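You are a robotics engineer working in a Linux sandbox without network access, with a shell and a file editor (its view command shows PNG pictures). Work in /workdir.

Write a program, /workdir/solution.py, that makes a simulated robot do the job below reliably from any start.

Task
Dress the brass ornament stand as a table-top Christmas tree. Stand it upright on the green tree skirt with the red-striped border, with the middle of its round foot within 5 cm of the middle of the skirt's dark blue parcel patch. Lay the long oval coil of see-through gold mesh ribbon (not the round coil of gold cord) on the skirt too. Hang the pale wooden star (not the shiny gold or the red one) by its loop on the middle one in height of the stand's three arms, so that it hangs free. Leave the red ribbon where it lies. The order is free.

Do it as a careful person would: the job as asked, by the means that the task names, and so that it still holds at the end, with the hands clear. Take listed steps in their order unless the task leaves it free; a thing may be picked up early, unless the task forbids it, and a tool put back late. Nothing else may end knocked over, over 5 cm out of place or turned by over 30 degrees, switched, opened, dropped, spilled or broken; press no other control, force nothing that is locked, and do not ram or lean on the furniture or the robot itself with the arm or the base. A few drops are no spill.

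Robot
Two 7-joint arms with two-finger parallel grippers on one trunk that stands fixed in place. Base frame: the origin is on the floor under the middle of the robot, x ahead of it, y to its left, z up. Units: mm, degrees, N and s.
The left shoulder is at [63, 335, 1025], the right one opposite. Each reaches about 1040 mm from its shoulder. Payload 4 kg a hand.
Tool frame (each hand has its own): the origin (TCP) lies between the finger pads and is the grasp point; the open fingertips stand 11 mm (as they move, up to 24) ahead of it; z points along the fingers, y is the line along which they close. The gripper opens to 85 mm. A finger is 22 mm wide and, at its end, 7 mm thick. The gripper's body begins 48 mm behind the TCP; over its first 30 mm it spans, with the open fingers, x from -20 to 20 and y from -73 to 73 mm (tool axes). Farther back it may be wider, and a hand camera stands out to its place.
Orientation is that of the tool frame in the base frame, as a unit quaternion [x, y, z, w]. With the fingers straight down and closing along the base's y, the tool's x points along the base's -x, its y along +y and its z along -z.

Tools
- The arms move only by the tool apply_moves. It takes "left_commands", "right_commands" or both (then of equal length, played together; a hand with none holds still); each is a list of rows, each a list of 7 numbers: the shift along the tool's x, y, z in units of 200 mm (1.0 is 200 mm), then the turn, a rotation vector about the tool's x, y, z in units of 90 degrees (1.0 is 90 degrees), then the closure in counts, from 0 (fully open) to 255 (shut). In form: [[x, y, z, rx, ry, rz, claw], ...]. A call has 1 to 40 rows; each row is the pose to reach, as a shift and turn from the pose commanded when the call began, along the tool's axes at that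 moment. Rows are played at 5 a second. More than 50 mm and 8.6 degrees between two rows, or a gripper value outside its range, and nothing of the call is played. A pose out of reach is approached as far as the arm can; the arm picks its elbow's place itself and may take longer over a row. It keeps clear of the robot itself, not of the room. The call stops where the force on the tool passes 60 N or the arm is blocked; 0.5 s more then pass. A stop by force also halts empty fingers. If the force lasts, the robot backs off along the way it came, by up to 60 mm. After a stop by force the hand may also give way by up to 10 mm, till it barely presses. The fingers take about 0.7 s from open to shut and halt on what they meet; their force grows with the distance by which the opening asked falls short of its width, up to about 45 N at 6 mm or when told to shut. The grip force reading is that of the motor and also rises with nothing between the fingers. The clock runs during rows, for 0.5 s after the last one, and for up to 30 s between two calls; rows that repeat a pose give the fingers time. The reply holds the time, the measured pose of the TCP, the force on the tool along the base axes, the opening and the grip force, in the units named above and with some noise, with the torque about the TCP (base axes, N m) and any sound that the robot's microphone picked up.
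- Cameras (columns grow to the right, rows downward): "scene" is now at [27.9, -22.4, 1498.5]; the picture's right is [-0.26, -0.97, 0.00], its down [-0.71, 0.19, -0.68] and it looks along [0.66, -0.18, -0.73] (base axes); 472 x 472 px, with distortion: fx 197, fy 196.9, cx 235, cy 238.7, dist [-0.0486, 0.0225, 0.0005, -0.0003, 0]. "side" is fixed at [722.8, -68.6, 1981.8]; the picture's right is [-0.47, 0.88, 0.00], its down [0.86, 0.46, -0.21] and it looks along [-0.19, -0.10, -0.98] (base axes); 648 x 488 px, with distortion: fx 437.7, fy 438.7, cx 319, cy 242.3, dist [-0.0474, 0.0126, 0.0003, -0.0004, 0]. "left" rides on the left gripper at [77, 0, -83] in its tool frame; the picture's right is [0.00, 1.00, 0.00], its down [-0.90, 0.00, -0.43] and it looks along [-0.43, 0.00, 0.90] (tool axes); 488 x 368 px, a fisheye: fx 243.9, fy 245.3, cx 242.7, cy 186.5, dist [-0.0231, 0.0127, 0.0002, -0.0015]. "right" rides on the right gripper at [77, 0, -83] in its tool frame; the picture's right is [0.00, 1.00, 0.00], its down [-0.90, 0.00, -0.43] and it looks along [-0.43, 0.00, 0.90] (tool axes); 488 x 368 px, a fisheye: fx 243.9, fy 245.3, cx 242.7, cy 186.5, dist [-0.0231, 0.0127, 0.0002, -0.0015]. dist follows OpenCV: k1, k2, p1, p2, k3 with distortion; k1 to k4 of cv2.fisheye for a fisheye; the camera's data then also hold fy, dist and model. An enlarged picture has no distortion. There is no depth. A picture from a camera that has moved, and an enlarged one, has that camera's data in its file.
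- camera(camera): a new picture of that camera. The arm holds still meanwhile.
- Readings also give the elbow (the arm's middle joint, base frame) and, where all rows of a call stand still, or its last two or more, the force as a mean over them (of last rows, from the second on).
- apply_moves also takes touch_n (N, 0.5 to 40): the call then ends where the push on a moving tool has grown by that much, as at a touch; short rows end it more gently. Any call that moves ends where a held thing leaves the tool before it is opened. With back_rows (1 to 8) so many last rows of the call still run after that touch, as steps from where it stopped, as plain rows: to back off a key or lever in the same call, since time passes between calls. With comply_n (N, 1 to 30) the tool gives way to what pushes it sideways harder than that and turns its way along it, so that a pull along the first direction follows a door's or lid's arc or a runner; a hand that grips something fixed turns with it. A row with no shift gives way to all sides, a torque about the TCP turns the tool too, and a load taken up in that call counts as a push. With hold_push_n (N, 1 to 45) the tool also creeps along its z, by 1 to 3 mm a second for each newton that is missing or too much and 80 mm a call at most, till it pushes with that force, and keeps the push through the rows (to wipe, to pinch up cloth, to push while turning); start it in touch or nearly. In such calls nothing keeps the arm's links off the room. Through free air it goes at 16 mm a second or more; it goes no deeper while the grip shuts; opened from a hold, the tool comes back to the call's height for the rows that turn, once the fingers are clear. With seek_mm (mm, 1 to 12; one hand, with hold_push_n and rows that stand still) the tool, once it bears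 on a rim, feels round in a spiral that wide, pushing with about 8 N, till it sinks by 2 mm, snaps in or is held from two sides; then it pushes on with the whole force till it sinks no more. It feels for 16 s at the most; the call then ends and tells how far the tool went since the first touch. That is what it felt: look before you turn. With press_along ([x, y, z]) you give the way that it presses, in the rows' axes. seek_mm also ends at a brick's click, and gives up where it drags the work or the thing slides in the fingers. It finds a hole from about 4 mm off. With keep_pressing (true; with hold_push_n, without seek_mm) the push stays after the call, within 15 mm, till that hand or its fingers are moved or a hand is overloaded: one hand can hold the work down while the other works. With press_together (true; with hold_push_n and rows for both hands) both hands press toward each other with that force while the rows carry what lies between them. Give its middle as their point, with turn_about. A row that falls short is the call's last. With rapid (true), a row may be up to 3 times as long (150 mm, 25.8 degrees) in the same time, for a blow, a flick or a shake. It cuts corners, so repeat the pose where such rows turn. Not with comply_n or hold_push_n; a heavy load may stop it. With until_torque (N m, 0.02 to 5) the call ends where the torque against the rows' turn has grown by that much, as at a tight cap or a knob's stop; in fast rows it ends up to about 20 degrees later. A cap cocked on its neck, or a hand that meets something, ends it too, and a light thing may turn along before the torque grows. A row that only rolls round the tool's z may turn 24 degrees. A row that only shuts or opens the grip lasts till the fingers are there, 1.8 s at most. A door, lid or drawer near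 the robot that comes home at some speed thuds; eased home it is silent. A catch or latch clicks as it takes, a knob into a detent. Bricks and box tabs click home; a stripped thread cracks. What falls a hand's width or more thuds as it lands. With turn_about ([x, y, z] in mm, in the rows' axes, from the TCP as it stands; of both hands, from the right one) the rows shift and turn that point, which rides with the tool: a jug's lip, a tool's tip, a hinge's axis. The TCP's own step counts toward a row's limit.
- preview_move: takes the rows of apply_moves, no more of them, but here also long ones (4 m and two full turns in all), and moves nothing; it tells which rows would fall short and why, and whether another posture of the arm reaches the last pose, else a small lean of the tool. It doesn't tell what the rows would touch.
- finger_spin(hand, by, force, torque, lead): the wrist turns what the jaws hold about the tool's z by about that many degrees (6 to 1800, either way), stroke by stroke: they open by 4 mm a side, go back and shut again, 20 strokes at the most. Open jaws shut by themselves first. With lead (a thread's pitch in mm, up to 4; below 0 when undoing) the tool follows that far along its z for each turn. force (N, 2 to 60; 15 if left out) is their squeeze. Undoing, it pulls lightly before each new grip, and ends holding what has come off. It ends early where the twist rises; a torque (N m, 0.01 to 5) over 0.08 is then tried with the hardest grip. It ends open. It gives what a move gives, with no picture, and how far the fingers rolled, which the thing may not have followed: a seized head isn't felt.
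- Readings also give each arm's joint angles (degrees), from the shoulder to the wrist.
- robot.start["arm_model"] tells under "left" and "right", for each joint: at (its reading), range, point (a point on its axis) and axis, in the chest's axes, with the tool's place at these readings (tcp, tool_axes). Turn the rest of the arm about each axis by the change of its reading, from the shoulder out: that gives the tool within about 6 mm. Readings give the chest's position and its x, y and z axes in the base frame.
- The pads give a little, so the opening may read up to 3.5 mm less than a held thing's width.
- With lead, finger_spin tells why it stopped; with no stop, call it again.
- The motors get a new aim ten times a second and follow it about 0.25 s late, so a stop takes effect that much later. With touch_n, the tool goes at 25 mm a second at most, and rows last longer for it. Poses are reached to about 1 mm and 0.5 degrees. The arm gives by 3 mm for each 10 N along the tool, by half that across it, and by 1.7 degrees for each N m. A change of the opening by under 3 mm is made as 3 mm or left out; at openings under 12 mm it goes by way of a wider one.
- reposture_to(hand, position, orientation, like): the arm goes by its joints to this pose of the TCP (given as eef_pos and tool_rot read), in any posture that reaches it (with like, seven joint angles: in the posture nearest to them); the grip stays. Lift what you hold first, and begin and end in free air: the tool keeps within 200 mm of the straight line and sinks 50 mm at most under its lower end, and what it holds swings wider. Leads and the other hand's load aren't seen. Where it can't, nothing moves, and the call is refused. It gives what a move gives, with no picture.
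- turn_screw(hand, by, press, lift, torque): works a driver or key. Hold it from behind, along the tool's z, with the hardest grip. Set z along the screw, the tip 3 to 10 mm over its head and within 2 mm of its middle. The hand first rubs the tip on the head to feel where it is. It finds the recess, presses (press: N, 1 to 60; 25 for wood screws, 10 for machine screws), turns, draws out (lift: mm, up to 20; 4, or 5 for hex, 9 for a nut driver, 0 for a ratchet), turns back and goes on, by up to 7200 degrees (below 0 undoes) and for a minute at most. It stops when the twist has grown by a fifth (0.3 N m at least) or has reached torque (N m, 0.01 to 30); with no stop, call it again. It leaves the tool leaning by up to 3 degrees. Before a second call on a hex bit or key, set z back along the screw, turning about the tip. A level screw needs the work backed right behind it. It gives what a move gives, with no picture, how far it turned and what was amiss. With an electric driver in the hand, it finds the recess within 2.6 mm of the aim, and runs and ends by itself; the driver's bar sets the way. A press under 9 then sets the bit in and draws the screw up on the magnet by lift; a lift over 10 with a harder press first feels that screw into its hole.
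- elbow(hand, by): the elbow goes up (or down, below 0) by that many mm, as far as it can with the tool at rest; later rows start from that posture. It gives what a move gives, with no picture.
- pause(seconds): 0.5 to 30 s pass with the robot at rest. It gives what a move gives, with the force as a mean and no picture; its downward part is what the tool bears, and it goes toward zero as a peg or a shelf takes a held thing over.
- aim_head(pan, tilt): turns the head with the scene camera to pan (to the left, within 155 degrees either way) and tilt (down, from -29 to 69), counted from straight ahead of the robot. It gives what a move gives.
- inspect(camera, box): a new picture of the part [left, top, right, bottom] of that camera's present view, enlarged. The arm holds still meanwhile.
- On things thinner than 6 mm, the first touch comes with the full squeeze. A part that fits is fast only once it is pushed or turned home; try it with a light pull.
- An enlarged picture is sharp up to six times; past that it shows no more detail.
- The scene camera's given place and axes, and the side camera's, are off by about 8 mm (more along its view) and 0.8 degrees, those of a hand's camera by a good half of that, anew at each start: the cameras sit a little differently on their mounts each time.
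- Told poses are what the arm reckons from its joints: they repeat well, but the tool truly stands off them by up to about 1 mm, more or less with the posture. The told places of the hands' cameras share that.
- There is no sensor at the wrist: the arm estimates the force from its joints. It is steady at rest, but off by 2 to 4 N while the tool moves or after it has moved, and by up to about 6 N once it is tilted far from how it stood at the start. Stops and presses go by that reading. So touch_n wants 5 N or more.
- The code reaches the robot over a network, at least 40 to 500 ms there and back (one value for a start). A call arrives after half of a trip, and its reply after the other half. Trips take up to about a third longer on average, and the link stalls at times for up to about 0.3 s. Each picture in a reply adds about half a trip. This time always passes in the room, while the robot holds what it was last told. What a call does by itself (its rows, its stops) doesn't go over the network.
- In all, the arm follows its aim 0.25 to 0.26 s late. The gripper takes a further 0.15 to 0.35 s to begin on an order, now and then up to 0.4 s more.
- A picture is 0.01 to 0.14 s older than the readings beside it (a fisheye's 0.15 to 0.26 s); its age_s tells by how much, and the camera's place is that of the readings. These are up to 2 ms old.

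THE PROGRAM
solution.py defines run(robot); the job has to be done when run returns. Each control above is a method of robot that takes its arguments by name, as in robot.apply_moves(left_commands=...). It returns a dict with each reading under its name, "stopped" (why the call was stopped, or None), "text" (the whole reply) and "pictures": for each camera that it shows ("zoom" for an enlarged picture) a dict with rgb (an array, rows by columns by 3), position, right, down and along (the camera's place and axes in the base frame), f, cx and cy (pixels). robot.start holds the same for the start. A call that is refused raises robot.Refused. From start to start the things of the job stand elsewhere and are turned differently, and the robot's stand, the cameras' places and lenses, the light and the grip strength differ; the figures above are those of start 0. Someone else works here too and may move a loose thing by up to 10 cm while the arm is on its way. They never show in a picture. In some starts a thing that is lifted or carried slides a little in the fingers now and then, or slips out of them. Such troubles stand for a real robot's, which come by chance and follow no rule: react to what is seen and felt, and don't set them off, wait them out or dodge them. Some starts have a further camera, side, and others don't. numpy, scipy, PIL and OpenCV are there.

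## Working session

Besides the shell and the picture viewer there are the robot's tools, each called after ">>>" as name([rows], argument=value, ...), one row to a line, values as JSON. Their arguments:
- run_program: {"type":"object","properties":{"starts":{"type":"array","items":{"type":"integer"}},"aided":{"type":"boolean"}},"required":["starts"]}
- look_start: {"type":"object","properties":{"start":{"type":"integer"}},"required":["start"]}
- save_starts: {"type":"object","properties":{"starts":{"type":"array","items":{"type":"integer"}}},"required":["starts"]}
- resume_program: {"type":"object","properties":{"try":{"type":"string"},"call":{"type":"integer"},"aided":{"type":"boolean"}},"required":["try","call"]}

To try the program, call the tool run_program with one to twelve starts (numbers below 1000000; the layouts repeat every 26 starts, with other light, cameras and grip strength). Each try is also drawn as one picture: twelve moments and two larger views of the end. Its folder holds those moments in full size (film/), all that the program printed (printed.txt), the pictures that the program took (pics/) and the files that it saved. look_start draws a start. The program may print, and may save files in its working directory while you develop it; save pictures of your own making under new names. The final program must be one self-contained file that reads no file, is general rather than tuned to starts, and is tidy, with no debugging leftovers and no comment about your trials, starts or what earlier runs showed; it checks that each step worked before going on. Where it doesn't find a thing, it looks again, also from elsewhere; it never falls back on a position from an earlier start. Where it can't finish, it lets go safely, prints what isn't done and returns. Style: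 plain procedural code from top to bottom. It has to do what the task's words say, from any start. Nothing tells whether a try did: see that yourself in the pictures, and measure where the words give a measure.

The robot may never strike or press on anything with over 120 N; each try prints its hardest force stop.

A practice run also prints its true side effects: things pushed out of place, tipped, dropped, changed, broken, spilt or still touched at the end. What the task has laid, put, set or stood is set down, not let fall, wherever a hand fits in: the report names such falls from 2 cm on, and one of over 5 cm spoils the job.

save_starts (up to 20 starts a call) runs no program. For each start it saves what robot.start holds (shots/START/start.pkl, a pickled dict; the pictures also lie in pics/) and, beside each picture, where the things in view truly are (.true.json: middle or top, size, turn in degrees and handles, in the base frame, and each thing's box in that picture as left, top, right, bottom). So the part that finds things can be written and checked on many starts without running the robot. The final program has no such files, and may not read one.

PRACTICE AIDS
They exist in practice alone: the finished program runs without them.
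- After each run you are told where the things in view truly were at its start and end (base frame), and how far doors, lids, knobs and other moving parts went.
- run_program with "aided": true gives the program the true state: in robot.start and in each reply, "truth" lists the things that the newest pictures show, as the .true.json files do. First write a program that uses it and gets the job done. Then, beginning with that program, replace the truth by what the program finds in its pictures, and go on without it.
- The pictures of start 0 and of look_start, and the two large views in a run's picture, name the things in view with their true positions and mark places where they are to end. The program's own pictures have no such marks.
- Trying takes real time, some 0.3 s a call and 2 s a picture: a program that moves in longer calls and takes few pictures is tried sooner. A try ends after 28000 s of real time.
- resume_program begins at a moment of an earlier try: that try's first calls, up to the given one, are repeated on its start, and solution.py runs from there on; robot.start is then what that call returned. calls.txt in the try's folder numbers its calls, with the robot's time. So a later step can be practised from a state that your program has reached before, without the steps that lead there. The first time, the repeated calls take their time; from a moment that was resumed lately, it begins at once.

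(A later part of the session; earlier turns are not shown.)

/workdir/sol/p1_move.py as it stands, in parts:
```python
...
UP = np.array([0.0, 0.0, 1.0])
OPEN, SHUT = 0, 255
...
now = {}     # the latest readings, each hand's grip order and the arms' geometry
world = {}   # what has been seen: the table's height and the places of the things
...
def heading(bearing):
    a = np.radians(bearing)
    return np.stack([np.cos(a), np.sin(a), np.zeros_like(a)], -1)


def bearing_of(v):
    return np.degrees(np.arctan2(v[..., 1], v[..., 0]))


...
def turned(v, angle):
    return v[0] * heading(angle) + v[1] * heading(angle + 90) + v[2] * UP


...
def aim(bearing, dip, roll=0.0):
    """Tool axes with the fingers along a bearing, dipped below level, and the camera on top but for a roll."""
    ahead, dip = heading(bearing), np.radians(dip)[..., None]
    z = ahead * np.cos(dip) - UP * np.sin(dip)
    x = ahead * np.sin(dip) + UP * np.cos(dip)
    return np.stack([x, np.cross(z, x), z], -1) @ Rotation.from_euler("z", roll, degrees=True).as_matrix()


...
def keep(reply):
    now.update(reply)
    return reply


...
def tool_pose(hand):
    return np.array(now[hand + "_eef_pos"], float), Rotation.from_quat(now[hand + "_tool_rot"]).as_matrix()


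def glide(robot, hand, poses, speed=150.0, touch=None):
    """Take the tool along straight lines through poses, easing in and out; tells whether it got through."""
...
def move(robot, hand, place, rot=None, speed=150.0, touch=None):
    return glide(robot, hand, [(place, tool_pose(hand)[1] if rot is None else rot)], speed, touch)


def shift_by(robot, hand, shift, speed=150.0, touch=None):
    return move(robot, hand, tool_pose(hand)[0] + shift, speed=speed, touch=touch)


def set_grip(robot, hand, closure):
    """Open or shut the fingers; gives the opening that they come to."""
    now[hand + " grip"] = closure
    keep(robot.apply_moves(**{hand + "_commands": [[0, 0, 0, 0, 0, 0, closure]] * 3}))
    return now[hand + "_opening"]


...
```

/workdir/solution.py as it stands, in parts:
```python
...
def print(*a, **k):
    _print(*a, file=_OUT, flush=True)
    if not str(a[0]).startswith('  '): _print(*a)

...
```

>>> run_program(starts=[58,63], aided=true)

```text
start 58: the program ran to its end; ended at 335 s after 175 calls; force stops 0; side effects: none; picture: runs/018_start58/film.png
truly, at the start (base frame, mm): brass ornament stand middle [527.0, -433.0, 952.0], turned 60.0 degrees; tree skirt middle [776.0, 65.0, 766.0], its own corners [[629.0, -86.0, 771.0], [630.0, -86.0, 776.0], [629.0, -86.0, 762.0], [629.0, -86.0, 767.0]], 26% lying open; gold wired mesh ribbon middle [758.0, 381.0, 792.0], its own corners [[620.0, 375.0, 760.0], [620.0, 375.0, 823.0], [781.0, 442.0, 823.0], [781.0, 442.0, 760.0]], 14% lying open; wooden star ornament middle [480.0, -103.0, 764.0], turned 180.0 degrees; middle arm of the stand top [466.0, -412.0, 1022.0], turned -95.0 degrees
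truly, at the end (base frame, mm): brass ornament stand middle [773.0, 152.0, 962.0], turned 143.0 degrees; tree skirt middle [776.0, 65.0, 766.0], its own corners [[629.0, -86.0, 771.0], [630.0, -86.0, 776.0], [629.0, -86.0, 762.0], [629.0, -86.0, 767.0]], 26% lying open; gold wired mesh ribbon middle [625.0, 95.0, 805.0], its own corners [[469.0, -7.0, 808.0], [524.0, -37.0, 804.0], [580.0, 89.0, 840.0], [578.0, 88.0, 777.0]], 21% lying open; wooden star ornament middle [744.0, 96.0, 978.0], turned -12.0 degrees; middle arm of the stand top [744.0, 94.0, 1032.0], turned -12.0 degrees; gold cord garland middle [564.0, 647.0, 765.0]; red ribbon middle [696.0, 481.0, 762.0], its own corners [[925.0, 512.0, 767.0], [925.0, 449.0, 767.0], [463.0, 449.0, 762.0], [463.0, 512.0, 762.0]], 38% lying open
truly, parts that move: right back drawer slides from 0 (shut) to 320 (open) mm: 0 at the start, 0 to 0 on the way, 0 at the end; middle back drawer slides from 0 (shut) to 320 (open) mm: 0 at the start, 0 to 0 on the way, 0 at the end
cpu 37 s

start 63: the program ran to its end; ended at 370 s after 219 calls; force stops 0; side effects: none; picture: runs/018_start63/film.png
truly, at the start (base frame, mm): brass ornament stand middle [511.0, -528.0, 952.0], turned -155.0 degrees; tree skirt middle [776.0, -35.0, 766.0], its own corners [[629.0, -186.0, 771.0], [630.0, -186.0, 776.0], [629.0, -186.0, 762.0], [629.0, -186.0, 767.0]], 26% lying open; gold wired mesh ribbon middle [758.0, 281.0, 792.0], its own corners [[620.0, 275.0, 760.0], [620.0, 275.0, 823.0], [781.0, 342.0, 823.0], [781.0, 342.0, 760.0]], 14% lying open; wooden star ornament middle [480.0, -203.0, 764.0], turned 180.0 degrees; middle arm of the stand top [548.0, -581.0, 1022.0], turned 50.0 degrees
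truly, at the end (base frame, mm): brass ornament stand middle [773.0, 52.0, 962.0], turned 152.0 degrees; tree skirt middle [776.0, -35.0, 766.0], its own corners [[629.0, -186.0, 771.0], [630.0, -186.0, 776.0], [629.0, -186.0, 762.0], [629.0, -186.0, 767.0]], 26% lying open; gold wired mesh ribbon middle [614.0, 11.0, 805.0], its own corners [[450.0, -79.0, 806.0], [503.0, -114.0, 803.0], [569.0, 10.0, 840.0], [569.0, 10.0, 777.0]], 21% lying open; wooden star ornament middle [753.0, -10.0, 978.0], turned -2.0 degrees; middle arm of the stand top [753.0, -10.0, 1032.0], turned -3.0 degrees; gold cord garland middle [564.0, 547.0, 765.0]; red ribbon middle [696.0, 381.0, 762.0], its own corners [[925.0, 412.0, 767.0], [925.0, 349.0, 767.0], [463.0, 349.0, 762.0], [463.0, 412.0, 762.0]], 38% lying open
truly, parts that move: right back drawer slides from 0 (shut) to 320 (open) mm: 0 at the start, 0 to 0 on the way, 0 at the end; middle back drawer slides from 0 (shut) to 320 (open) mm: 0 at the start, 0 to 0 on the way, 0 at the end
cpu 51 s
```

View /workdir/runs/018_start58/film.png

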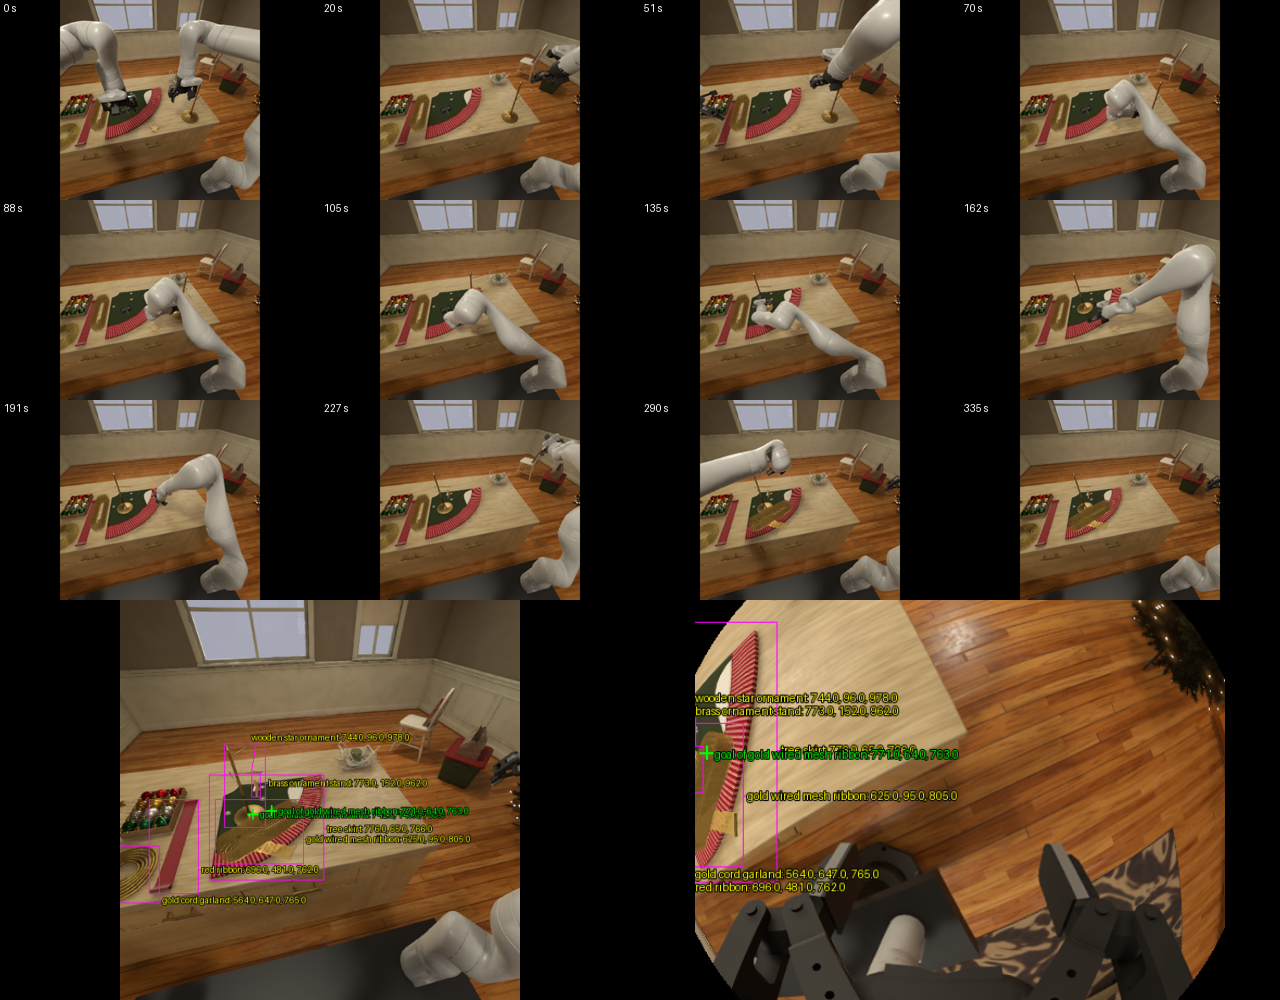

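```bash
cd /workdir && grep -n "> lay_ribbon" -A60 runs/018_start58/trace.txt | cut -c1-170 | head -64; ls runs/018_start58/film runs/018_start58/pics | tail -28 | tr '\n' ' '
```

```text
185:  > lay_ribbon 
186-  > locate left coil 
187-   #140 t236 repost l p[627, 575, 1059] q[-52, 47, -20, 51, -31, 87, 96] F[0.0, -0.1, 0.2] o85.1/0  
188-    @ find_coil [755.  378.1 756.8   0. ] 0.85 ok err 
189-  < locate True t236
190-  > carry_ribbon {'wary': True}
191-   #142 t241 repost l p[691, 532, 1037] q[-35, 47, -12, 44, -20, 82, 65] F[-0.3, 0.2, 0.0] o85.1/0  
192-   #143 t243 repost l p[757, 477, 1051] q[-18, 47, -4, 38, -10, 78, 35] F[0.1, -0.1, 0.1] o85.1/0  
193-   #144 t245 repost l p[805, 421, 884] q[-7, 59, 4, 41, -6, 65, 10] F[-0.4, -1.5, -0.4] o85.1/0  
194-    @ coil check 0.21
195-   #146 t250 apply_ l p[805, 421, 795] q[-7, 64, 4, 47, -7, 54, 11] F[-0.5, -0.9, 0.5] o85.1/0  
196-   #147 t256 apply_ l p[805, 421, 795] q[-7, 64, 4, 47, -7, 54, 11] F[-0.5, -0.8, 0.6] o3.0/12  
197-      ## TRUE 148 gold wired mesh ribbon [758.0, 380.0, 792.0] -> [762.0, 377.0, 899.0] None None
198-   #148 t261 apply_ l p[805, 421, 935] q[-7, 58, 4, 34, -6, 73, 10] F[0.5, 0.0, -3.0] o3.0/12  
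199-      ## TRUE 149 gold wired mesh ribbon [762.0, 377.0, 899.0] -> [619.0, 93.0, 903.0] None None
200-   #149 t268 apply_ l p[569, 110, 940] q[43, 51, 39, 55, -18, 92, -132] F[-0.2, -1.0, -0.4] o3.0/12  
201-      ## TRUE 150 gold wired mesh ribbon [619.0, 93.0, 903.0] -> [624.0, 94.0, 803.0] None None
202-   #150 t273 apply_ l p[568, 110, 806] q[44, 59, 36, 65, -22, 75, -132] F[1.1, -0.4, 3.1] o3.0/11  
203-   #151 t275 apply_ l p[567, 110, 805] q[44, 59, 36, 66, -22, 75, -132] F[0.0, -0.5, -1.7] o58.8/0  
204-   #152 t278 apply_ l p[568, 110, 924] q[43, 51, 38, 58, -18, 89, -132] F[0.0, -1.3, -0.7] o58.8/0  
205-   #153 t280 apply_ l p[568, 110, 925] q[43, 51, 38, 57, -18, 89, -132] F[0.0, -1.4, -0.7] o84.7/0  
206-  < carry_ribbon None t280
207-  > locate left coil 
208-   #154 t284 repost l p[484, 61, 963] q[49, 45, 7, 63, 18, 93, -124] F[0.4, 0.8, -1.7] o84.7/0  
209-   #155 t286 repost l p[448, -47, 1070] q[55, 38, -24, 68, 55, 97, -117] F[-0.4, 0.1, -2.3] o84.7/0  
210-    @ find_coil [643.  108.4 766.8 -60. ] 0.72 ok err 
211-  < locate True t286
212-  < lay_ribbon True t286
213-   #157 t290 repost l p[662, -12, 1216] q[31, 28, -27, 68, 68, 62, -106] F[-0.1, 0.2, -0.6] o84.7/0  
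214-   #158 t293 repost l p[745, 89, 1440] q[6, 19, -33, 68, 82, 30, -96] F[0.0, -0.5, -0.3] o84.7/0  
215-   #159 t297 repost l p[803, 344, 1289] q[-37, 29, -33, 76, 105, -30, -79] F[0.1, -0.3, 0.7] o84.7/0  
216-   #160 t301 repost l p[478, 539, 1132] q[-82, 41, -37, 84, 132, -89, -63] F[-0.3, -1.1, 0.7] o84.7/0  
217-  > place_stand True 
218-  > locate right stand 
219-   #161 t304 repost r p[562, -394, 1241] q[-16, 8, 0, 69, -13, 76, 28] F[-0.5, 0.8, 1.1] o85.1/0  
220-   #162 t306 repost r p[620, -3, 1258] q[21, 23, -1, 52, -19, 70, 29] F[-0.8, 1.7, -0.6] o85.1/0  
221-    @ find_stand [758.4 163.3 770.6 257.9] 0.72 ok err [-0.6  0.8  0.6 -0.1]
222-  < locate True t306
223-  < place_stand True t306
224-  > star_hangs 
225-    @ find_hung_star [ 4.7 -0.2 66.   1.3] 0.75 ok err 
226-  < star_hangs True t306
227-   #167 t312 repost r p[561, -399, 1242] q[-16, 8, 0, 70, -15, 76, 30] F[0.4, 2.0, 1.0] o85.1/0  
228-   #168 t315 repost r p[307, -585, 1205] q[-55, -7, 0, 87, -10, 82, 30] F[-0.6, 1.6, 1.7] o85.1/0  
229:  > lay_ribbon 
230-  > locate left coil 
231-   #169 t319 repost l p[683, 294, 1225] q[-45, 17, -34, 97, 100, -39, -66] F[0.3, 0.6, 0.6] o84.7/0  
232-   #170 t323 repost l p[572, 143, 1252] q[-8, -6, -33, 111, 70, 11, -69] F[0.1, -0.4, 0.5] o84.7/0  
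233-   #171 t325 repost l p[417, 133, 1069] q[16, -7, -30, 126, 48, 34, -75] F[-1.0, 0.4, 0.4] o84.7/0  
234-    @ find_coil [645.5 103.4 766.8 -60.9] 0.71 ok err 
235-  < locate True t325
236-  < lay_ribbon True t325
237-   #173 t329 repost l p[660, 201, 1322] q[-27, 3, -30, 102, 77, -19, -73] F[-0.4, -0.4, 0.3] o84.7/0  
238-   #174 t332 repost l p[664, 361, 1235] q[-54, 22, -33, 93, 104, -54, -69] F[-0.4, -1.0, 0.6] o84.7/0  
239-   #175 t335 repost l p[478, 539, 1132] q[-82, 41, -36, 84, 131, -89, -63] F[0.3, -1.0, 1.3] o84.7/0  
240-cpu 37 s
152_right.json 152_right.png 153_zoom.json 153_zoom.png 155_right.json 155_right.png 156_zoom.json 156_zoom.png 161_right.json 161_right.png 162_zoom.json 162_zoom.png 170_left.json 170_left.png 175_left.json 175_left.png 188_left.json 188_left.png 197_right.json 197_right.png 198_zoom.json 198_zoom.png 199_right.json 199_right.png 200_zoom.json 200_zoom.png 207_left.json 207_left.png 
```

```bash
cd /workdir && python3 -c "
from PIL import Image
im=Image.new('RGB',(1464,1104))
for i,f in enumerate(['175_left','188_left','207_left','197_right']): im.paste(Image.open('runs/018_start58/pics/%s.png'%f).resize((732,552),Image.LANCZOS),(732*(i%2),552*(i//2)))
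im.save('view/a.png')"
```

```text
(no output)
```

View /workdir/view/a.png

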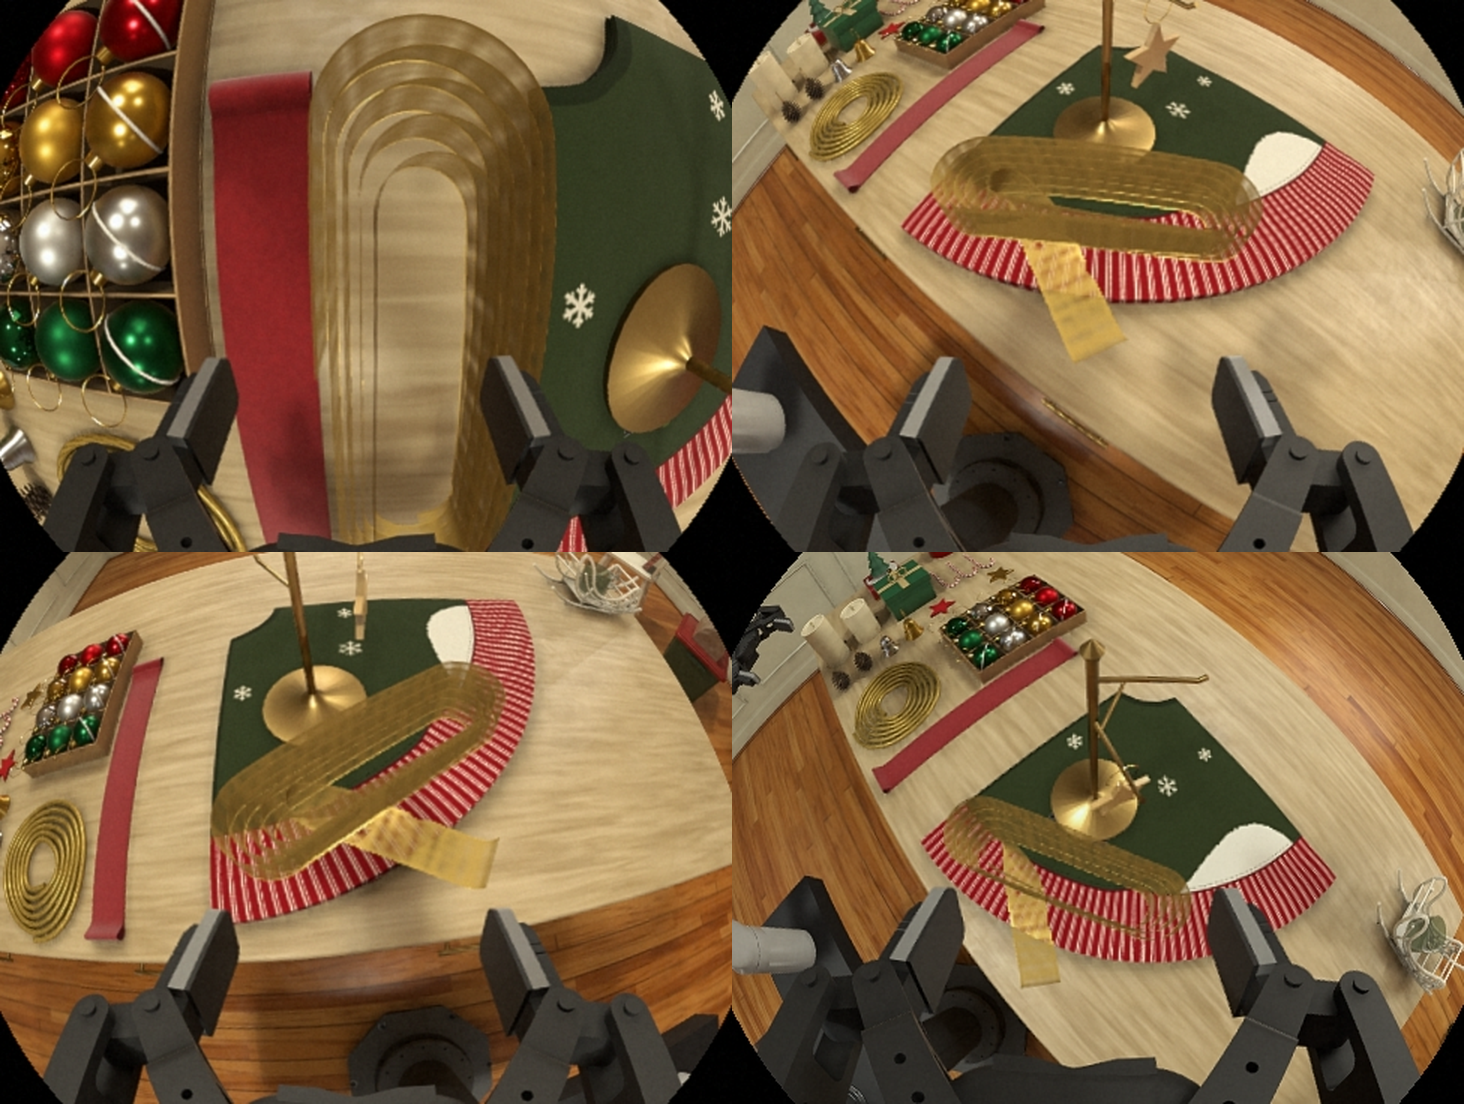

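```bash
cd /workdir && cat > dev/exp2.py <<'EOF'
from PIL import Image
def run(robot):
    now.clear(); world.clear(); keep(robot.start)
    now["left grip"] = SHUT; now["right grip"] = OPEN
    ims = []
    def tell(tag):
        r = robot.inspect(camera='scene', box=[175, 200, 295, 320]); ims.append(Image.fromarray(r['pictures']['zoom']['rgb']).resize((400, 400)))
        t = [t for t in r.get('truth', []) if 'mesh' in t['name'] or 'wooden star' in t['name']]
        print(tag, np.round(now['left_eef_pos']), [(x['centre'], x.get('corners')) for x in t])
    p, R = tool_pose('left'); b = bearing_of(R[:, 1]) + 90; left = heading(b + 90); leave = p - 135 * UP
    tell('over')
    for off, h in STEPS:
        move(robot, 'left', leave + h * UP - off * left, speed=55); tell((off, h))
    set_grip(robot, 'left', 80); shift_by(robot, 'left', 120 * UP); tell('end')
    m = Image.new('RGB', (1200, 800))
    for i, im in enumerate(ims[-6:]): m.paste(im, (400 * (i % 3), 400 * (i // 3)))
    m.save('m.png')
STEPS = [(60, 135), (50, 80), (25, 40), (0, 0)]
EOF
cat sol/p1_move.py dev/exp2.py > solution.py
```

```text
(no output)
```

>>> resume_program(try="018_start58", call=149, aided=true)

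```text
start 58: the program ran to its end; ended at 283 s after 12 calls; force stops 0; side effects: none; picture: runs/019_start58/film.png
truly, at the start (base frame, mm): brass ornament stand middle [527.0, -433.0, 952.0], turned 60.0 degrees; tree skirt middle [776.0, 65.0, 766.0], its own corners [[629.0, -86.0, 771.0], [630.0, -86.0, 776.0], [629.0, -86.0, 762.0], [629.0, -86.0, 767.0]], 26% lying open; gold wired mesh ribbon middle [758.0, 381.0, 792.0], its own corners [[620.0, 375.0, 760.0], [620.0, 375.0, 823.0], [781.0, 442.0, 823.0], [781.0, 442.0, 760.0]], 14% lying open; wooden star ornament middle [480.0, -103.0, 764.0], turned 180.0 degrees; middle arm of the stand top [466.0, -412.0, 1022.0], turned -95.0 degrees
truly, at the end (base frame, mm): brass ornament stand middle [773.0, 152.0, 962.0], turned 143.0 degrees; tree skirt middle [776.0, 65.0, 766.0], its own corners [[629.0, -86.0, 771.0], [630.0, -86.0, 776.0], [629.0, -86.0, 762.0], [629.0, -86.0, 767.0]], 26% lying open; gold wired mesh ribbon middle [627.0, 95.0, 805.0], its own corners [[489.0, -20.0, 808.0], [547.0, -44.0, 805.0], [583.0, 89.0, 839.0], [581.0, 89.0, 776.0]], 21% lying open; wooden star ornament middle [744.0, 96.0, 978.0], turned -8.0 degrees; middle arm of the stand top [744.0, 94.0, 1032.0], turned -12.0 degrees; right back drawer middle [604.0, -42.0, 584.0], slid to 0.0 (shut 0.0, open 320.0); red ribbon middle [696.0, 481.0, 762.0], its own corners [[925.0, 512.0, 767.0], [925.0, 449.0, 767.0], [463.0, 449.0, 762.0], [463.0, 512.0, 762.0]], 38% lying open
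truly, parts that move: right back drawer slides from 0 (shut) to 320 (open) mm: 0 at the start, 0 to 0 on the way, 0 at the end; middle back drawer slides from 0 (shut) to 320 (open) mm: 0 at the start, 0 to 0 on the way, 0 at the end
over [569. 110. 940.] [([619.0, 93.0, 903.0], [[685.0, -98.0, 892.0], [764.0, -50.0, 881.0], [583.0, 274.0, 900.0], [498.0, 238.0, 896.0]]), ([744.0, 96.0, 978.0], None)]
(60, 135) [620. 140. 939.] [([667.0, 121.0, 903.0], [[755.0, -70.0, 868.0], [777.0, 88.0, 856.0], [568.0, 290.0, 875.0], [485.0, 54.0, 781.0]]), ([751.0, 99.0, 979.0], None)]
(50, 80) [613. 135. 884.] [([662.0, 116.0, 852.0], [[756.0, -72.0, 816.0], [723.0, 181.0, 817.0], [563.0, 287.0, 823.0], [474.0, 26.0, 785.0]]), ([744.0, 96.0, 978.0], None)]
(25, 40) [590. 123. 845.] [([642.0, 104.0, 822.0], [[749.0, -77.0, 791.0], [643.0, 261.0, 829.0], [547.0, 278.0, 793.0], [475.0, -6.0, 795.0]]), ([744.0, 96.0, 978.0], None)]
(0, 0) [569. 111. 806.] [([627.0, 95.0, 803.0], [[745.0, -79.0, 775.0], [625.0, 251.0, 836.0], [529.0, 264.0, 777.0], [489.0, -12.0, 817.0]]), ([744.0, 96.0, 978.0], None)]
end [569. 110. 925.] [([627.0, 95.0, 805.0], [[762.0, -66.0, 836.0], [613.0, 264.0, 836.0], [529.0, 264.0, 777.0], [489.0, -20.0, 808.0]]), ([744.0, 96.0, 978.0], None)]
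```

View /workdir/runs/019_start58/m.png

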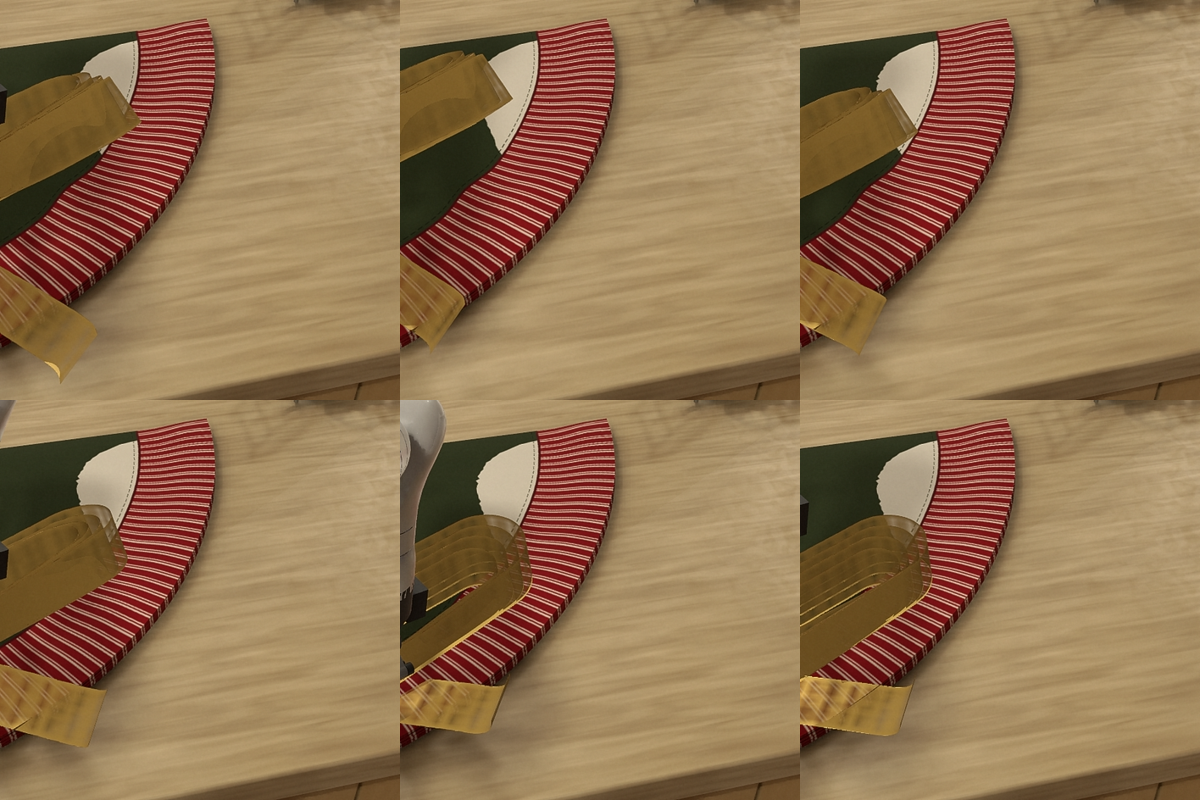

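```bash
cd /workdir && cat > dev/exp2.py <<'EOF'
from PIL import Image
def run(robot):
    now.clear(); world.clear(); keep(robot.start)
    now["left grip"] = SHUT; now["right grip"] = OPEN
    ims = []
    def tell(tag):
        r = robot.inspect(camera='scene', box=[60, 170, 260, 370]); ims.append(Image.fromarray(r['pictures']['zoom']['rgb']).resize((450, 450)))
        t = [t for t in r.get('truth', []) if 'mesh' in t['name']]
        print(tag, np.round(now['left_eef_pos']), [(x['centre'], x.get('corners')) for x in t])
    p, R = tool_pose('left'); pivot = np.array([758., 163, 0])
    tell('pinched')
    for h in (70, 140):
        move(robot, 'left', p + h * UP, speed=60); tell(h)
    first, last = p + 140 * UP - pivot, turned(np.array([569., 110, 940]) - pivot, -120)
    for t in (0.25, 0.5, 0.75):
        move(robot, 'left', pivot + turned(first + t * (last - first), 120 * t), aim(120 * t, 75.), speed=110); tell(t)
    m = Image.new('RGB', (1350, 900))
    for i, im in enumerate(ims[-6:]): m.paste(im, (450 * (i % 3), 450 * (i // 3)))
    m.save('m.png')
EOF
cat sol/p1_move.py dev/exp2.py > solution.py
```

```text
(no output)
```

>>> resume_program(try="018_start58", call=147, aided=true)

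```text
start 58: the program ran to its end; ended at 271 s after 11 calls; force stops 0; side effects: gold ribbon is still touched; picture: runs/020_start58/film.png
truly, at the start (base frame, mm): brass ornament stand middle [527.0, -433.0, 952.0], turned 60.0 degrees; tree skirt middle [776.0, 65.0, 766.0], its own corners [[629.0, -86.0, 771.0], [630.0, -86.0, 776.0], [629.0, -86.0, 762.0], [629.0, -86.0, 767.0]], 26% lying open; gold wired mesh ribbon middle [758.0, 381.0, 792.0], its own corners [[620.0, 375.0, 760.0], [620.0, 375.0, 823.0], [781.0, 442.0, 823.0], [781.0, 442.0, 760.0]], 14% lying open; wooden star ornament middle [480.0, -103.0, 764.0], turned 180.0 degrees; middle arm of the stand top [466.0, -412.0, 1022.0], turned -95.0 degrees
truly, at the end (base frame, mm): brass ornament stand middle [773.0, 152.0, 962.0], turned 143.0 degrees; tree skirt middle [776.0, 65.0, 766.0], its own corners [[629.0, -86.0, 771.0], [630.0, -86.0, 776.0], [629.0, -86.0, 762.0], [629.0, -86.0, 767.0]], 26% lying open; gold wired mesh ribbon middle [588.0, 171.0, 903.0], its own corners [[425.0, 170.0, 767.0], [427.0, 123.0, 810.0], [550.0, 187.0, 967.0], [549.0, 186.0, 904.0]], 22% lying open; wooden star ornament middle [744.0, 96.0, 978.0], turned -12.0 degrees; middle arm of the stand top [744.0, 94.0, 1032.0], turned -12.0 degrees; red ribbon middle [696.0, 481.0, 762.0], its own corners [[925.0, 512.0, 767.0], [925.0, 449.0, 767.0], [463.0, 449.0, 762.0], [463.0, 512.0, 762.0]], 38% lying open; right back drawer middle [604.0, -42.0, 584.0], slid to 0.0 (shut 0.0, open 320.0); banded green bauble middle [768.0, 575.0, 798.0], turned -135.0 degrees; middle back drawer middle [604.0, 473.0, 584.0], slid to 0.0 (shut 0.0, open 320.0)
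truly, parts that move: right back drawer slides from 0 (shut) to 320 (open) mm: 0 at the start, 0 to 0 on the way, 0 at the end; middle back drawer slides from 0 (shut) to 320 (open) mm: 0 at the start, 0 to 0 on the way, 0 at the end
pinched [805. 421. 795.] [([758.0, 380.0, 792.0], [[944.0, 333.0, 760.0], [939.0, 413.0, 792.0], [564.0, 415.0, 823.0], [561.0, 349.0, 760.0]])]
70 [805. 421. 866.] [([760.0, 376.0, 835.0], [[567.0, 324.0, 821.0], [942.0, 321.0, 836.0], [953.0, 412.0, 823.0], [566.0, 416.0, 820.0]])]
140 [805. 422. 935.] [([762.0, 379.0, 899.0], [[569.0, 333.0, 876.0], [940.0, 326.0, 895.0], [953.0, 418.0, 892.0], [567.0, 425.0, 888.0]])]
0.25 [678. 395. 937.] [([662.0, 336.0, 901.0], [[520.0, 198.0, 878.0], [844.0, 380.0, 899.0], [808.0, 466.0, 894.0], [472.0, 277.0, 888.0]])]
0.5 [588. 317. 937.] [([599.0, 263.0, 901.0], [[546.0, 68.0, 878.0], [737.0, 386.0, 898.0], [664.0, 443.0, 895.0], [465.0, 112.0, 890.0]])]
0.75 [551. 212. 939.] [([588.0, 171.0, 903.0], [[548.0, -27.0, 892.0], [640.0, -25.0, 880.0], [647.0, 346.0, 902.0], [556.0, 359.0, 896.0]])]
```

View /workdir/runs/020_start58/m.png

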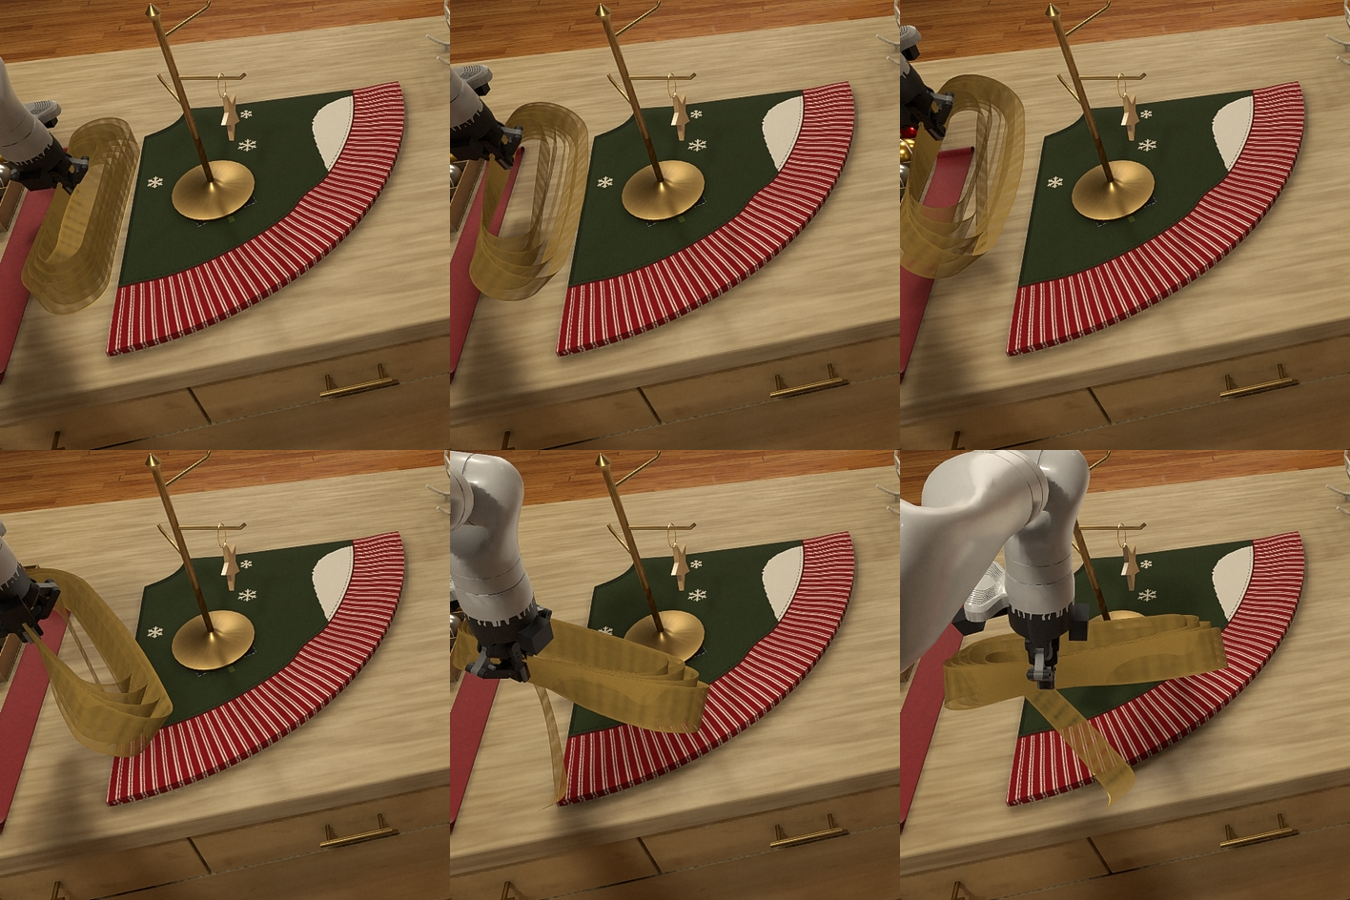

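```bash
cd /workdir && cat > dev/exp2.py <<'EOF'
from PIL import Image
LIFT, LEAN = 65, 25
def run(robot):
    now.clear(); world.clear(); keep(robot.start)
    now["left grip"] = SHUT; now["right grip"] = OPEN
    ims = []
    def tell(tag):
        r = robot.inspect(camera='scene', box=[60, 170, 260, 370]); ims.append(Image.fromarray(r['pictures']['zoom']['rgb']).resize((450, 450)))
        t = [t for t in r.get('truth', []) if 'mesh' in t['name']]
        print(tag, np.round(now['left_eef_pos']), [(x['centre'], x.get('foot_top_z')) for x in t])
    def rot(b, lean): return Rotation.from_rotvec(-lean * heading(b), degrees=True).as_matrix() @ aim(b, 75.)
    p, R = tool_pose('left'); pivot = np.array([758., 163, 0]); leave = np.array([569., 110, 806])
    move(robot, 'left', p + LIFT * UP, rot(0., LEAN), speed=60); tell('lift')
    first, last = p + LIFT * UP - pivot, turned(leave + LIFT * UP - pivot, -120)
    for ts in ((0.25,), (0.5,), (0.75, 1)):
        glide(robot, 'left', [(pivot + turned(first + t * (last - first), 120 * t), rot(120. * t, LEAN)) for t in ts], speed=110); tell(ts)
    move(robot, 'left', leave, rot(120., 0), speed=55); tell('down')
    set_grip(robot, 'left', 80); shift_by(robot, 'left', 120 * UP); shift_by(robot, 'left', np.array([0, 200., 100])); tell('end')
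    m = Image.new('RGB', (1350, 900))
    for i, im in enumerate(ims[-6:]): m.paste(im, (450 * (i % 3), 450 * (i // 3)))
    m.save('m.png')
EOF
cat sol/p1_move.py dev/exp2.py > solution.py
```

```text
(no output)
```

>>> resume_program(try="018_start58", call=147, aided=true)

```text
start 58: the program ran to its end; ended at 280 s after 14 calls; force stops 0; side effects: none; picture: runs/021_start58/film.png
truly, at the start (base frame, mm): brass ornament stand middle [527.0, -433.0, 952.0], turned 60.0 degrees; tree skirt middle [776.0, 65.0, 766.0], its own corners [[629.0, -86.0, 771.0], [630.0, -86.0, 776.0], [629.0, -86.0, 762.0], [629.0, -86.0, 767.0]], 26% lying open; gold wired mesh ribbon middle [758.0, 381.0, 792.0], its own corners [[620.0, 375.0, 760.0], [620.0, 375.0, 823.0], [781.0, 442.0, 823.0], [781.0, 442.0, 760.0]], 14% lying open; wooden star ornament middle [480.0, -103.0, 764.0], turned 180.0 degrees; middle arm of the stand top [466.0, -412.0, 1022.0], turned -95.0 degrees
truly, at the end (base frame, mm): brass ornament stand middle [773.0, 152.0, 962.0], turned 143.0 degrees; tree skirt middle [776.0, 65.0, 766.0], its own corners [[629.0, -86.0, 771.0], [630.0, -86.0, 776.0], [629.0, -86.0, 762.0], [629.0, -86.0, 767.0]], 26% lying open; gold wired mesh ribbon middle [588.0, 84.0, 810.0], its own corners [[540.0, -52.0, 801.0], [602.0, -62.0, 811.0], [545.0, 100.0, 821.0], [511.0, 126.0, 778.0]], 26% lying open; wooden star ornament middle [744.0, 96.0, 978.0], turned -12.0 degrees; middle arm of the stand top [744.0, 94.0, 1032.0], turned -12.0 degrees; red ribbon middle [696.0, 481.0, 762.0], its own corners [[925.0, 512.0, 767.0], [925.0, 449.0, 767.0], [463.0, 449.0, 762.0], [463.0, 512.0, 762.0]], 38% lying open; banded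 green bauble middle [768.0, 575.0, 798.0], turned -135.0 degrees; gold cord garland middle [564.0, 647.0, 765.0]; banded silver bauble middle [839.0, 575.0, 798.0], turned -135.0 degrees
truly, parts that move: middle back drawer slides from 0 (shut) to 320 (open) mm: 0 at the start, 0 to 0 on the way, 0 at the end; right back drawer slides from 0 (shut) to 320 (open) mm: 0 at the start, 0 to 0 on the way, 0 at the end
lift [805. 421. 860.] [([756.0, 389.0, 841.0], None)]
(0.25,) [678. 396. 863.] [([651.0, 359.0, 840.0], None)]
(0.5,) [588. 316. 866.] [([566.0, 293.0, 833.0], None)]
(0.75, 1) [569. 110. 870.] [([580.0, 81.0, 838.0], None)]
down [569. 110. 808.] [([584.0, 78.0, 803.0], None)]
end [ 568.  310. 1028.] [([588.0, 84.0, 810.0], None)]
```

View /workdir/runs/021_start58/m.png

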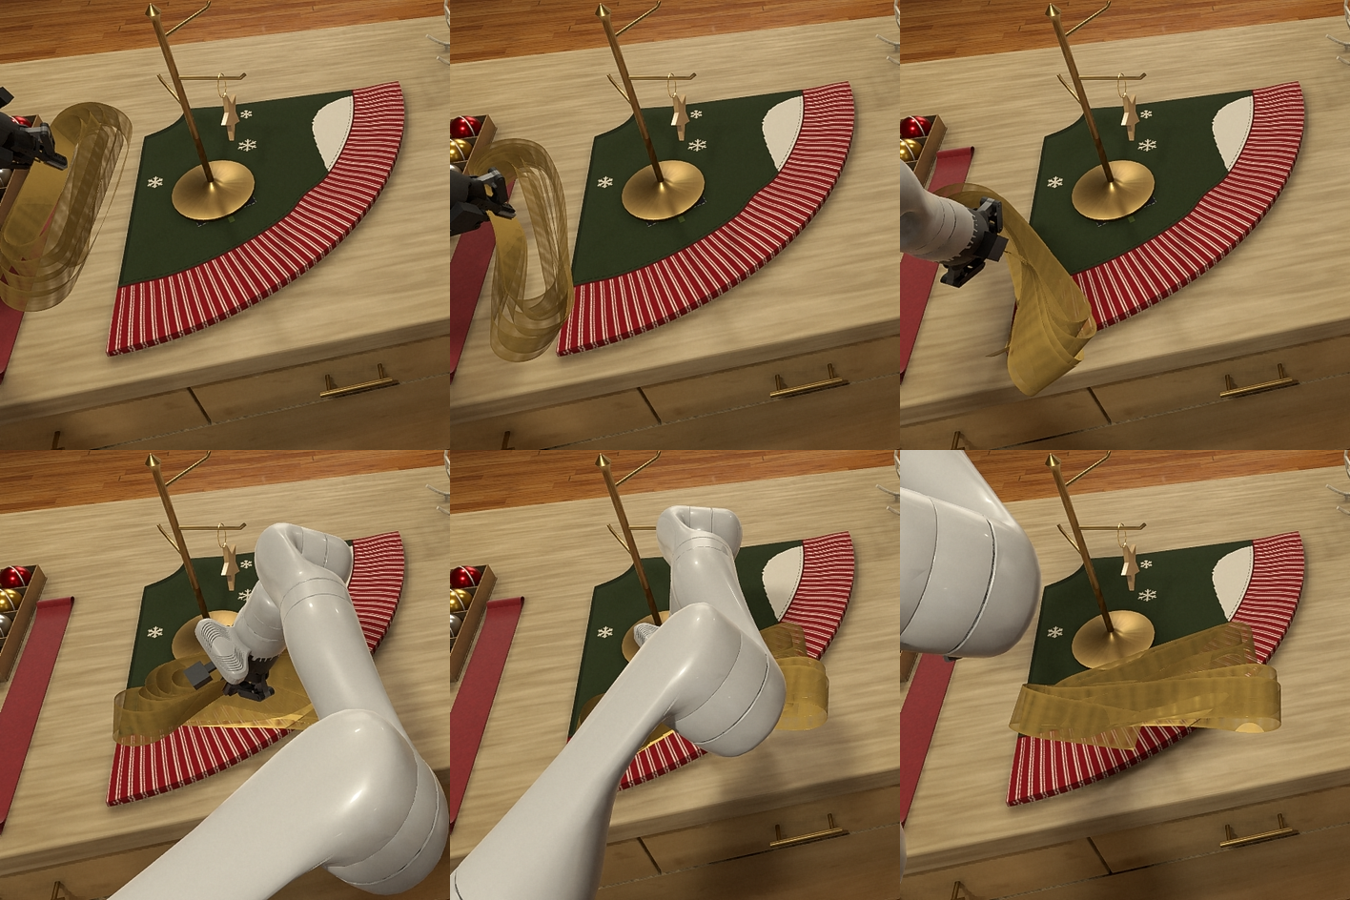

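```bash
cd /workdir && cat > dev/exp2.py <<'EOF'
from PIL import Image
def run(robot):
    now.clear(); world.clear(); keep(robot.start)
    now["left grip"] = OPEN; now["right grip"] = OPEN
    ims = []
    def tell(tag):
        r = robot.inspect(camera='scene', box=[60, 170, 260, 370]); ims.append(Image.fromarray(r['pictures']['zoom']['rgb']).resize((350, 350)))
    def rot(b, lean): return Rotation.from_rotvec(-lean * heading(b), degrees=True).as_matrix() @ aim(b, DIP)
    p = np.array([758. + ALONG, 381 + SIDE, 760 + HEIGHT]); pivot = np.array([758., 163, 0]); B = 117.
    leave = pivot + turned([ALONG - 25, 150 + SIDE, 770 + HEIGHT], B)
    move(robot, 'left', p + 90 * UP, rot(0., 0)); move(robot, 'left', p, speed=60); set_grip(robot, 'left', SHUT)
    move(robot, 'left', p + LIFT * UP, rot(0., LEAN), speed=60); tell('lift')
    first, last = p + LIFT * UP - pivot, turned(leave + (LIFT - 5) * UP - pivot, -B)
    glide(robot, 'left', [(pivot + turned(first + t * (last - first), B * t), rot(B * t, LEAN)) for t in (.25, .5, .75, 1)], speed=SPEED); tell('over')
    glide(robot, 'left', [(leave + 80 * UP - IN * heading(B + 90), rot(B, LEAN / 2)), (leave, rot(B, 0))], speed=55)
    set_grip(robot, 'left', 80); shift_by(robot, 'left', 120 * UP); shift_by(robot, 'left', np.array([0, 250., 100])); tell('end')
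    m = Image.new('RGB', (1050, 350))
    for i, im in enumerate(ims): m.paste(im, (350 * i, 0))
    m.save('m.png')
EOF
(cat sol/p1_move.py dev/exp2.py; echo "ALONG, SIDE, HEIGHT, DIP, LIFT, LEAN, SPEED, IN = 100, 46, 40, 70., 160, 0, 110, 30") > solution.py
```

```text
(no output)
```

>>> resume_program(try="018_start58", call=145)

```text
start 58: the program ran to its end; ended at 279 s after 12 calls; force stops 0; side effects: none; picture: runs/022_start58/film.png
truly, at the start (base frame, mm): brass ornament stand middle [527.0, -433.0, 952.0], turned 60.0 degrees; tree skirt middle [776.0, 65.0, 766.0], its own corners [[629.0, -86.0, 771.0], [630.0, -86.0, 776.0], [629.0, -86.0, 762.0], [629.0, -86.0, 767.0]], 26% lying open; gold wired mesh ribbon middle [758.0, 381.0, 792.0], its own corners [[620.0, 375.0, 760.0], [620.0, 375.0, 823.0], [781.0, 442.0, 823.0], [781.0, 442.0, 760.0]], 14% lying open; wooden star ornament middle [480.0, -103.0, 764.0], turned 180.0 degrees; middle arm of the stand top [466.0, -412.0, 1022.0], turned -95.0 degrees
truly, at the end (base frame, mm): brass ornament stand middle [773.0, 152.0, 962.0], turned 143.0 degrees; tree skirt middle [776.0, 65.0, 766.0], its own corners [[629.0, -86.0, 771.0], [630.0, -86.0, 776.0], [629.0, -86.0, 762.0], [629.0, -86.0, 767.0]], 26% lying open; gold wired mesh ribbon middle [642.0, 84.0, 805.0], its own corners [[721.0, -21.0, 772.0], [723.0, -19.0, 835.0], [588.0, 72.0, 838.0], [586.0, 72.0, 775.0]], 16% lying open; wooden star ornament middle [744.0, 96.0, 978.0], turned -12.0 degrees; middle arm of the stand top [744.0, 94.0, 1032.0], turned -12.0 degrees; red ribbon middle [696.0, 481.0, 762.0], its own corners [[925.0, 512.0, 767.0], [925.0, 449.0, 767.0], [463.0, 449.0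, 762.0], [463.0, 512.0, 762.0]], 38% lying open; gold cord garland middle [564.0, 647.0, 765.0]; banded green bauble middle [768.0, 575.0, 798.0], turned -135.0 degrees; matte green bauble middle [768.0, 646.0, 798.0], turned -135.0 degrees; banded silver bauble middle [839.0, 575.0, 798.0], turned -135.0 degrees
truly, parts that move: right back drawer slides from 0 (shut) to 320 (open) mm: 0 at the start, 0 to 0 on the way, 0 at the end; middle back drawer slides from 0 (shut) to 320 (open) mm: 0 at the start, 0 to 0 on the way, 0 at the end
```

```bash
cd /workdir && (cat sol/p1_move.py dev/exp2.py; echo "ALONG, SIDE, HEIGHT, DIP, LIFT, LEAN, SPEED, IN = 50, 46, 40, 75., 160, -25, 110, 30") > solution.py
```

```text
(no output)
```

>>> resume_program(try="018_start58", call=145)

```text
start 58: the program ran to its end; ended at 278 s after 12 calls; force stops 0; side effects: none; picture: runs/023_start58/film.png
truly, at the start (base frame, mm): brass ornament stand middle [527.0, -433.0, 952.0], turned 60.0 degrees; tree skirt middle [776.0, 65.0, 766.0], its own corners [[629.0, -86.0, 771.0], [630.0, -86.0, 776.0], [629.0, -86.0, 762.0], [629.0, -86.0, 767.0]], 26% lying open; gold wired mesh ribbon middle [758.0, 381.0, 792.0], its own corners [[620.0, 375.0, 760.0], [620.0, 375.0, 823.0], [781.0, 442.0, 823.0], [781.0, 442.0, 760.0]], 14% lying open; wooden star ornament middle [480.0, -103.0, 764.0], turned 180.0 degrees; middle arm of the stand top [466.0, -412.0, 1022.0], turned -95.0 degrees
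truly, at the end (base frame, mm): brass ornament stand middle [773.0, 152.0, 962.0], turned 143.0 degrees; tree skirt middle [776.0, 65.0, 766.0], its own corners [[629.0, -86.0, 771.0], [630.0, -86.0, 776.0], [629.0, -86.0, 762.0], [629.0, -86.0, 767.0]], 26% lying open; gold wired mesh ribbon middle [627.0, 70.0, 805.0], its own corners [[516.0, -52.0, 803.0], [576.0, -69.0, 803.0], [581.0, 69.0, 840.0], [579.0, 69.0, 778.0]], 21% lying open; wooden star ornament middle [744.0, 96.0, 978.0], turned -12.0 degrees; middle arm of the stand top [744.0, 94.0, 1032.0], turned -12.0 degrees; red ribbon middle [696.0, 481.0, 762.0], its own corners [[925.0, 512.0, 767.0], [925.0, 449.0, 767.0], [463.0, 449.0, 762.0], [463.0, 512.0, 762.0]], 38% lying open; banded green bauble middle [768.0, 575.0, 798.0], turned -135.0 degrees; gold cord garland middle [564.0, 647.0, 765.0]; banded silver bauble middle [839.0, 575.0, 798.0], turned -135.0 degrees; matte green bauble middle [768.0, 646.0, 798.0], turned -135.0 degrees
truly, parts that move: right back drawer slides from 0 (shut) to 320 (open) mm: 0 at the start, 0 to 0 on the way, 0 at the end; middle back drawer slides from 0 (shut) to 320 (open) mm: 0 at the start, 0 to 0 on the way, 0 at the end
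```

```bash
cd /workdir && (cat sol/p1_move.py dev/exp2.py; echo "ALONG, SIDE, HEIGHT, DIP, LIFT, LEAN, SPEED, IN = 50, 48, 40, 75., 140, 0, 60, 30") > solution.py
```

```text
(no output)
```

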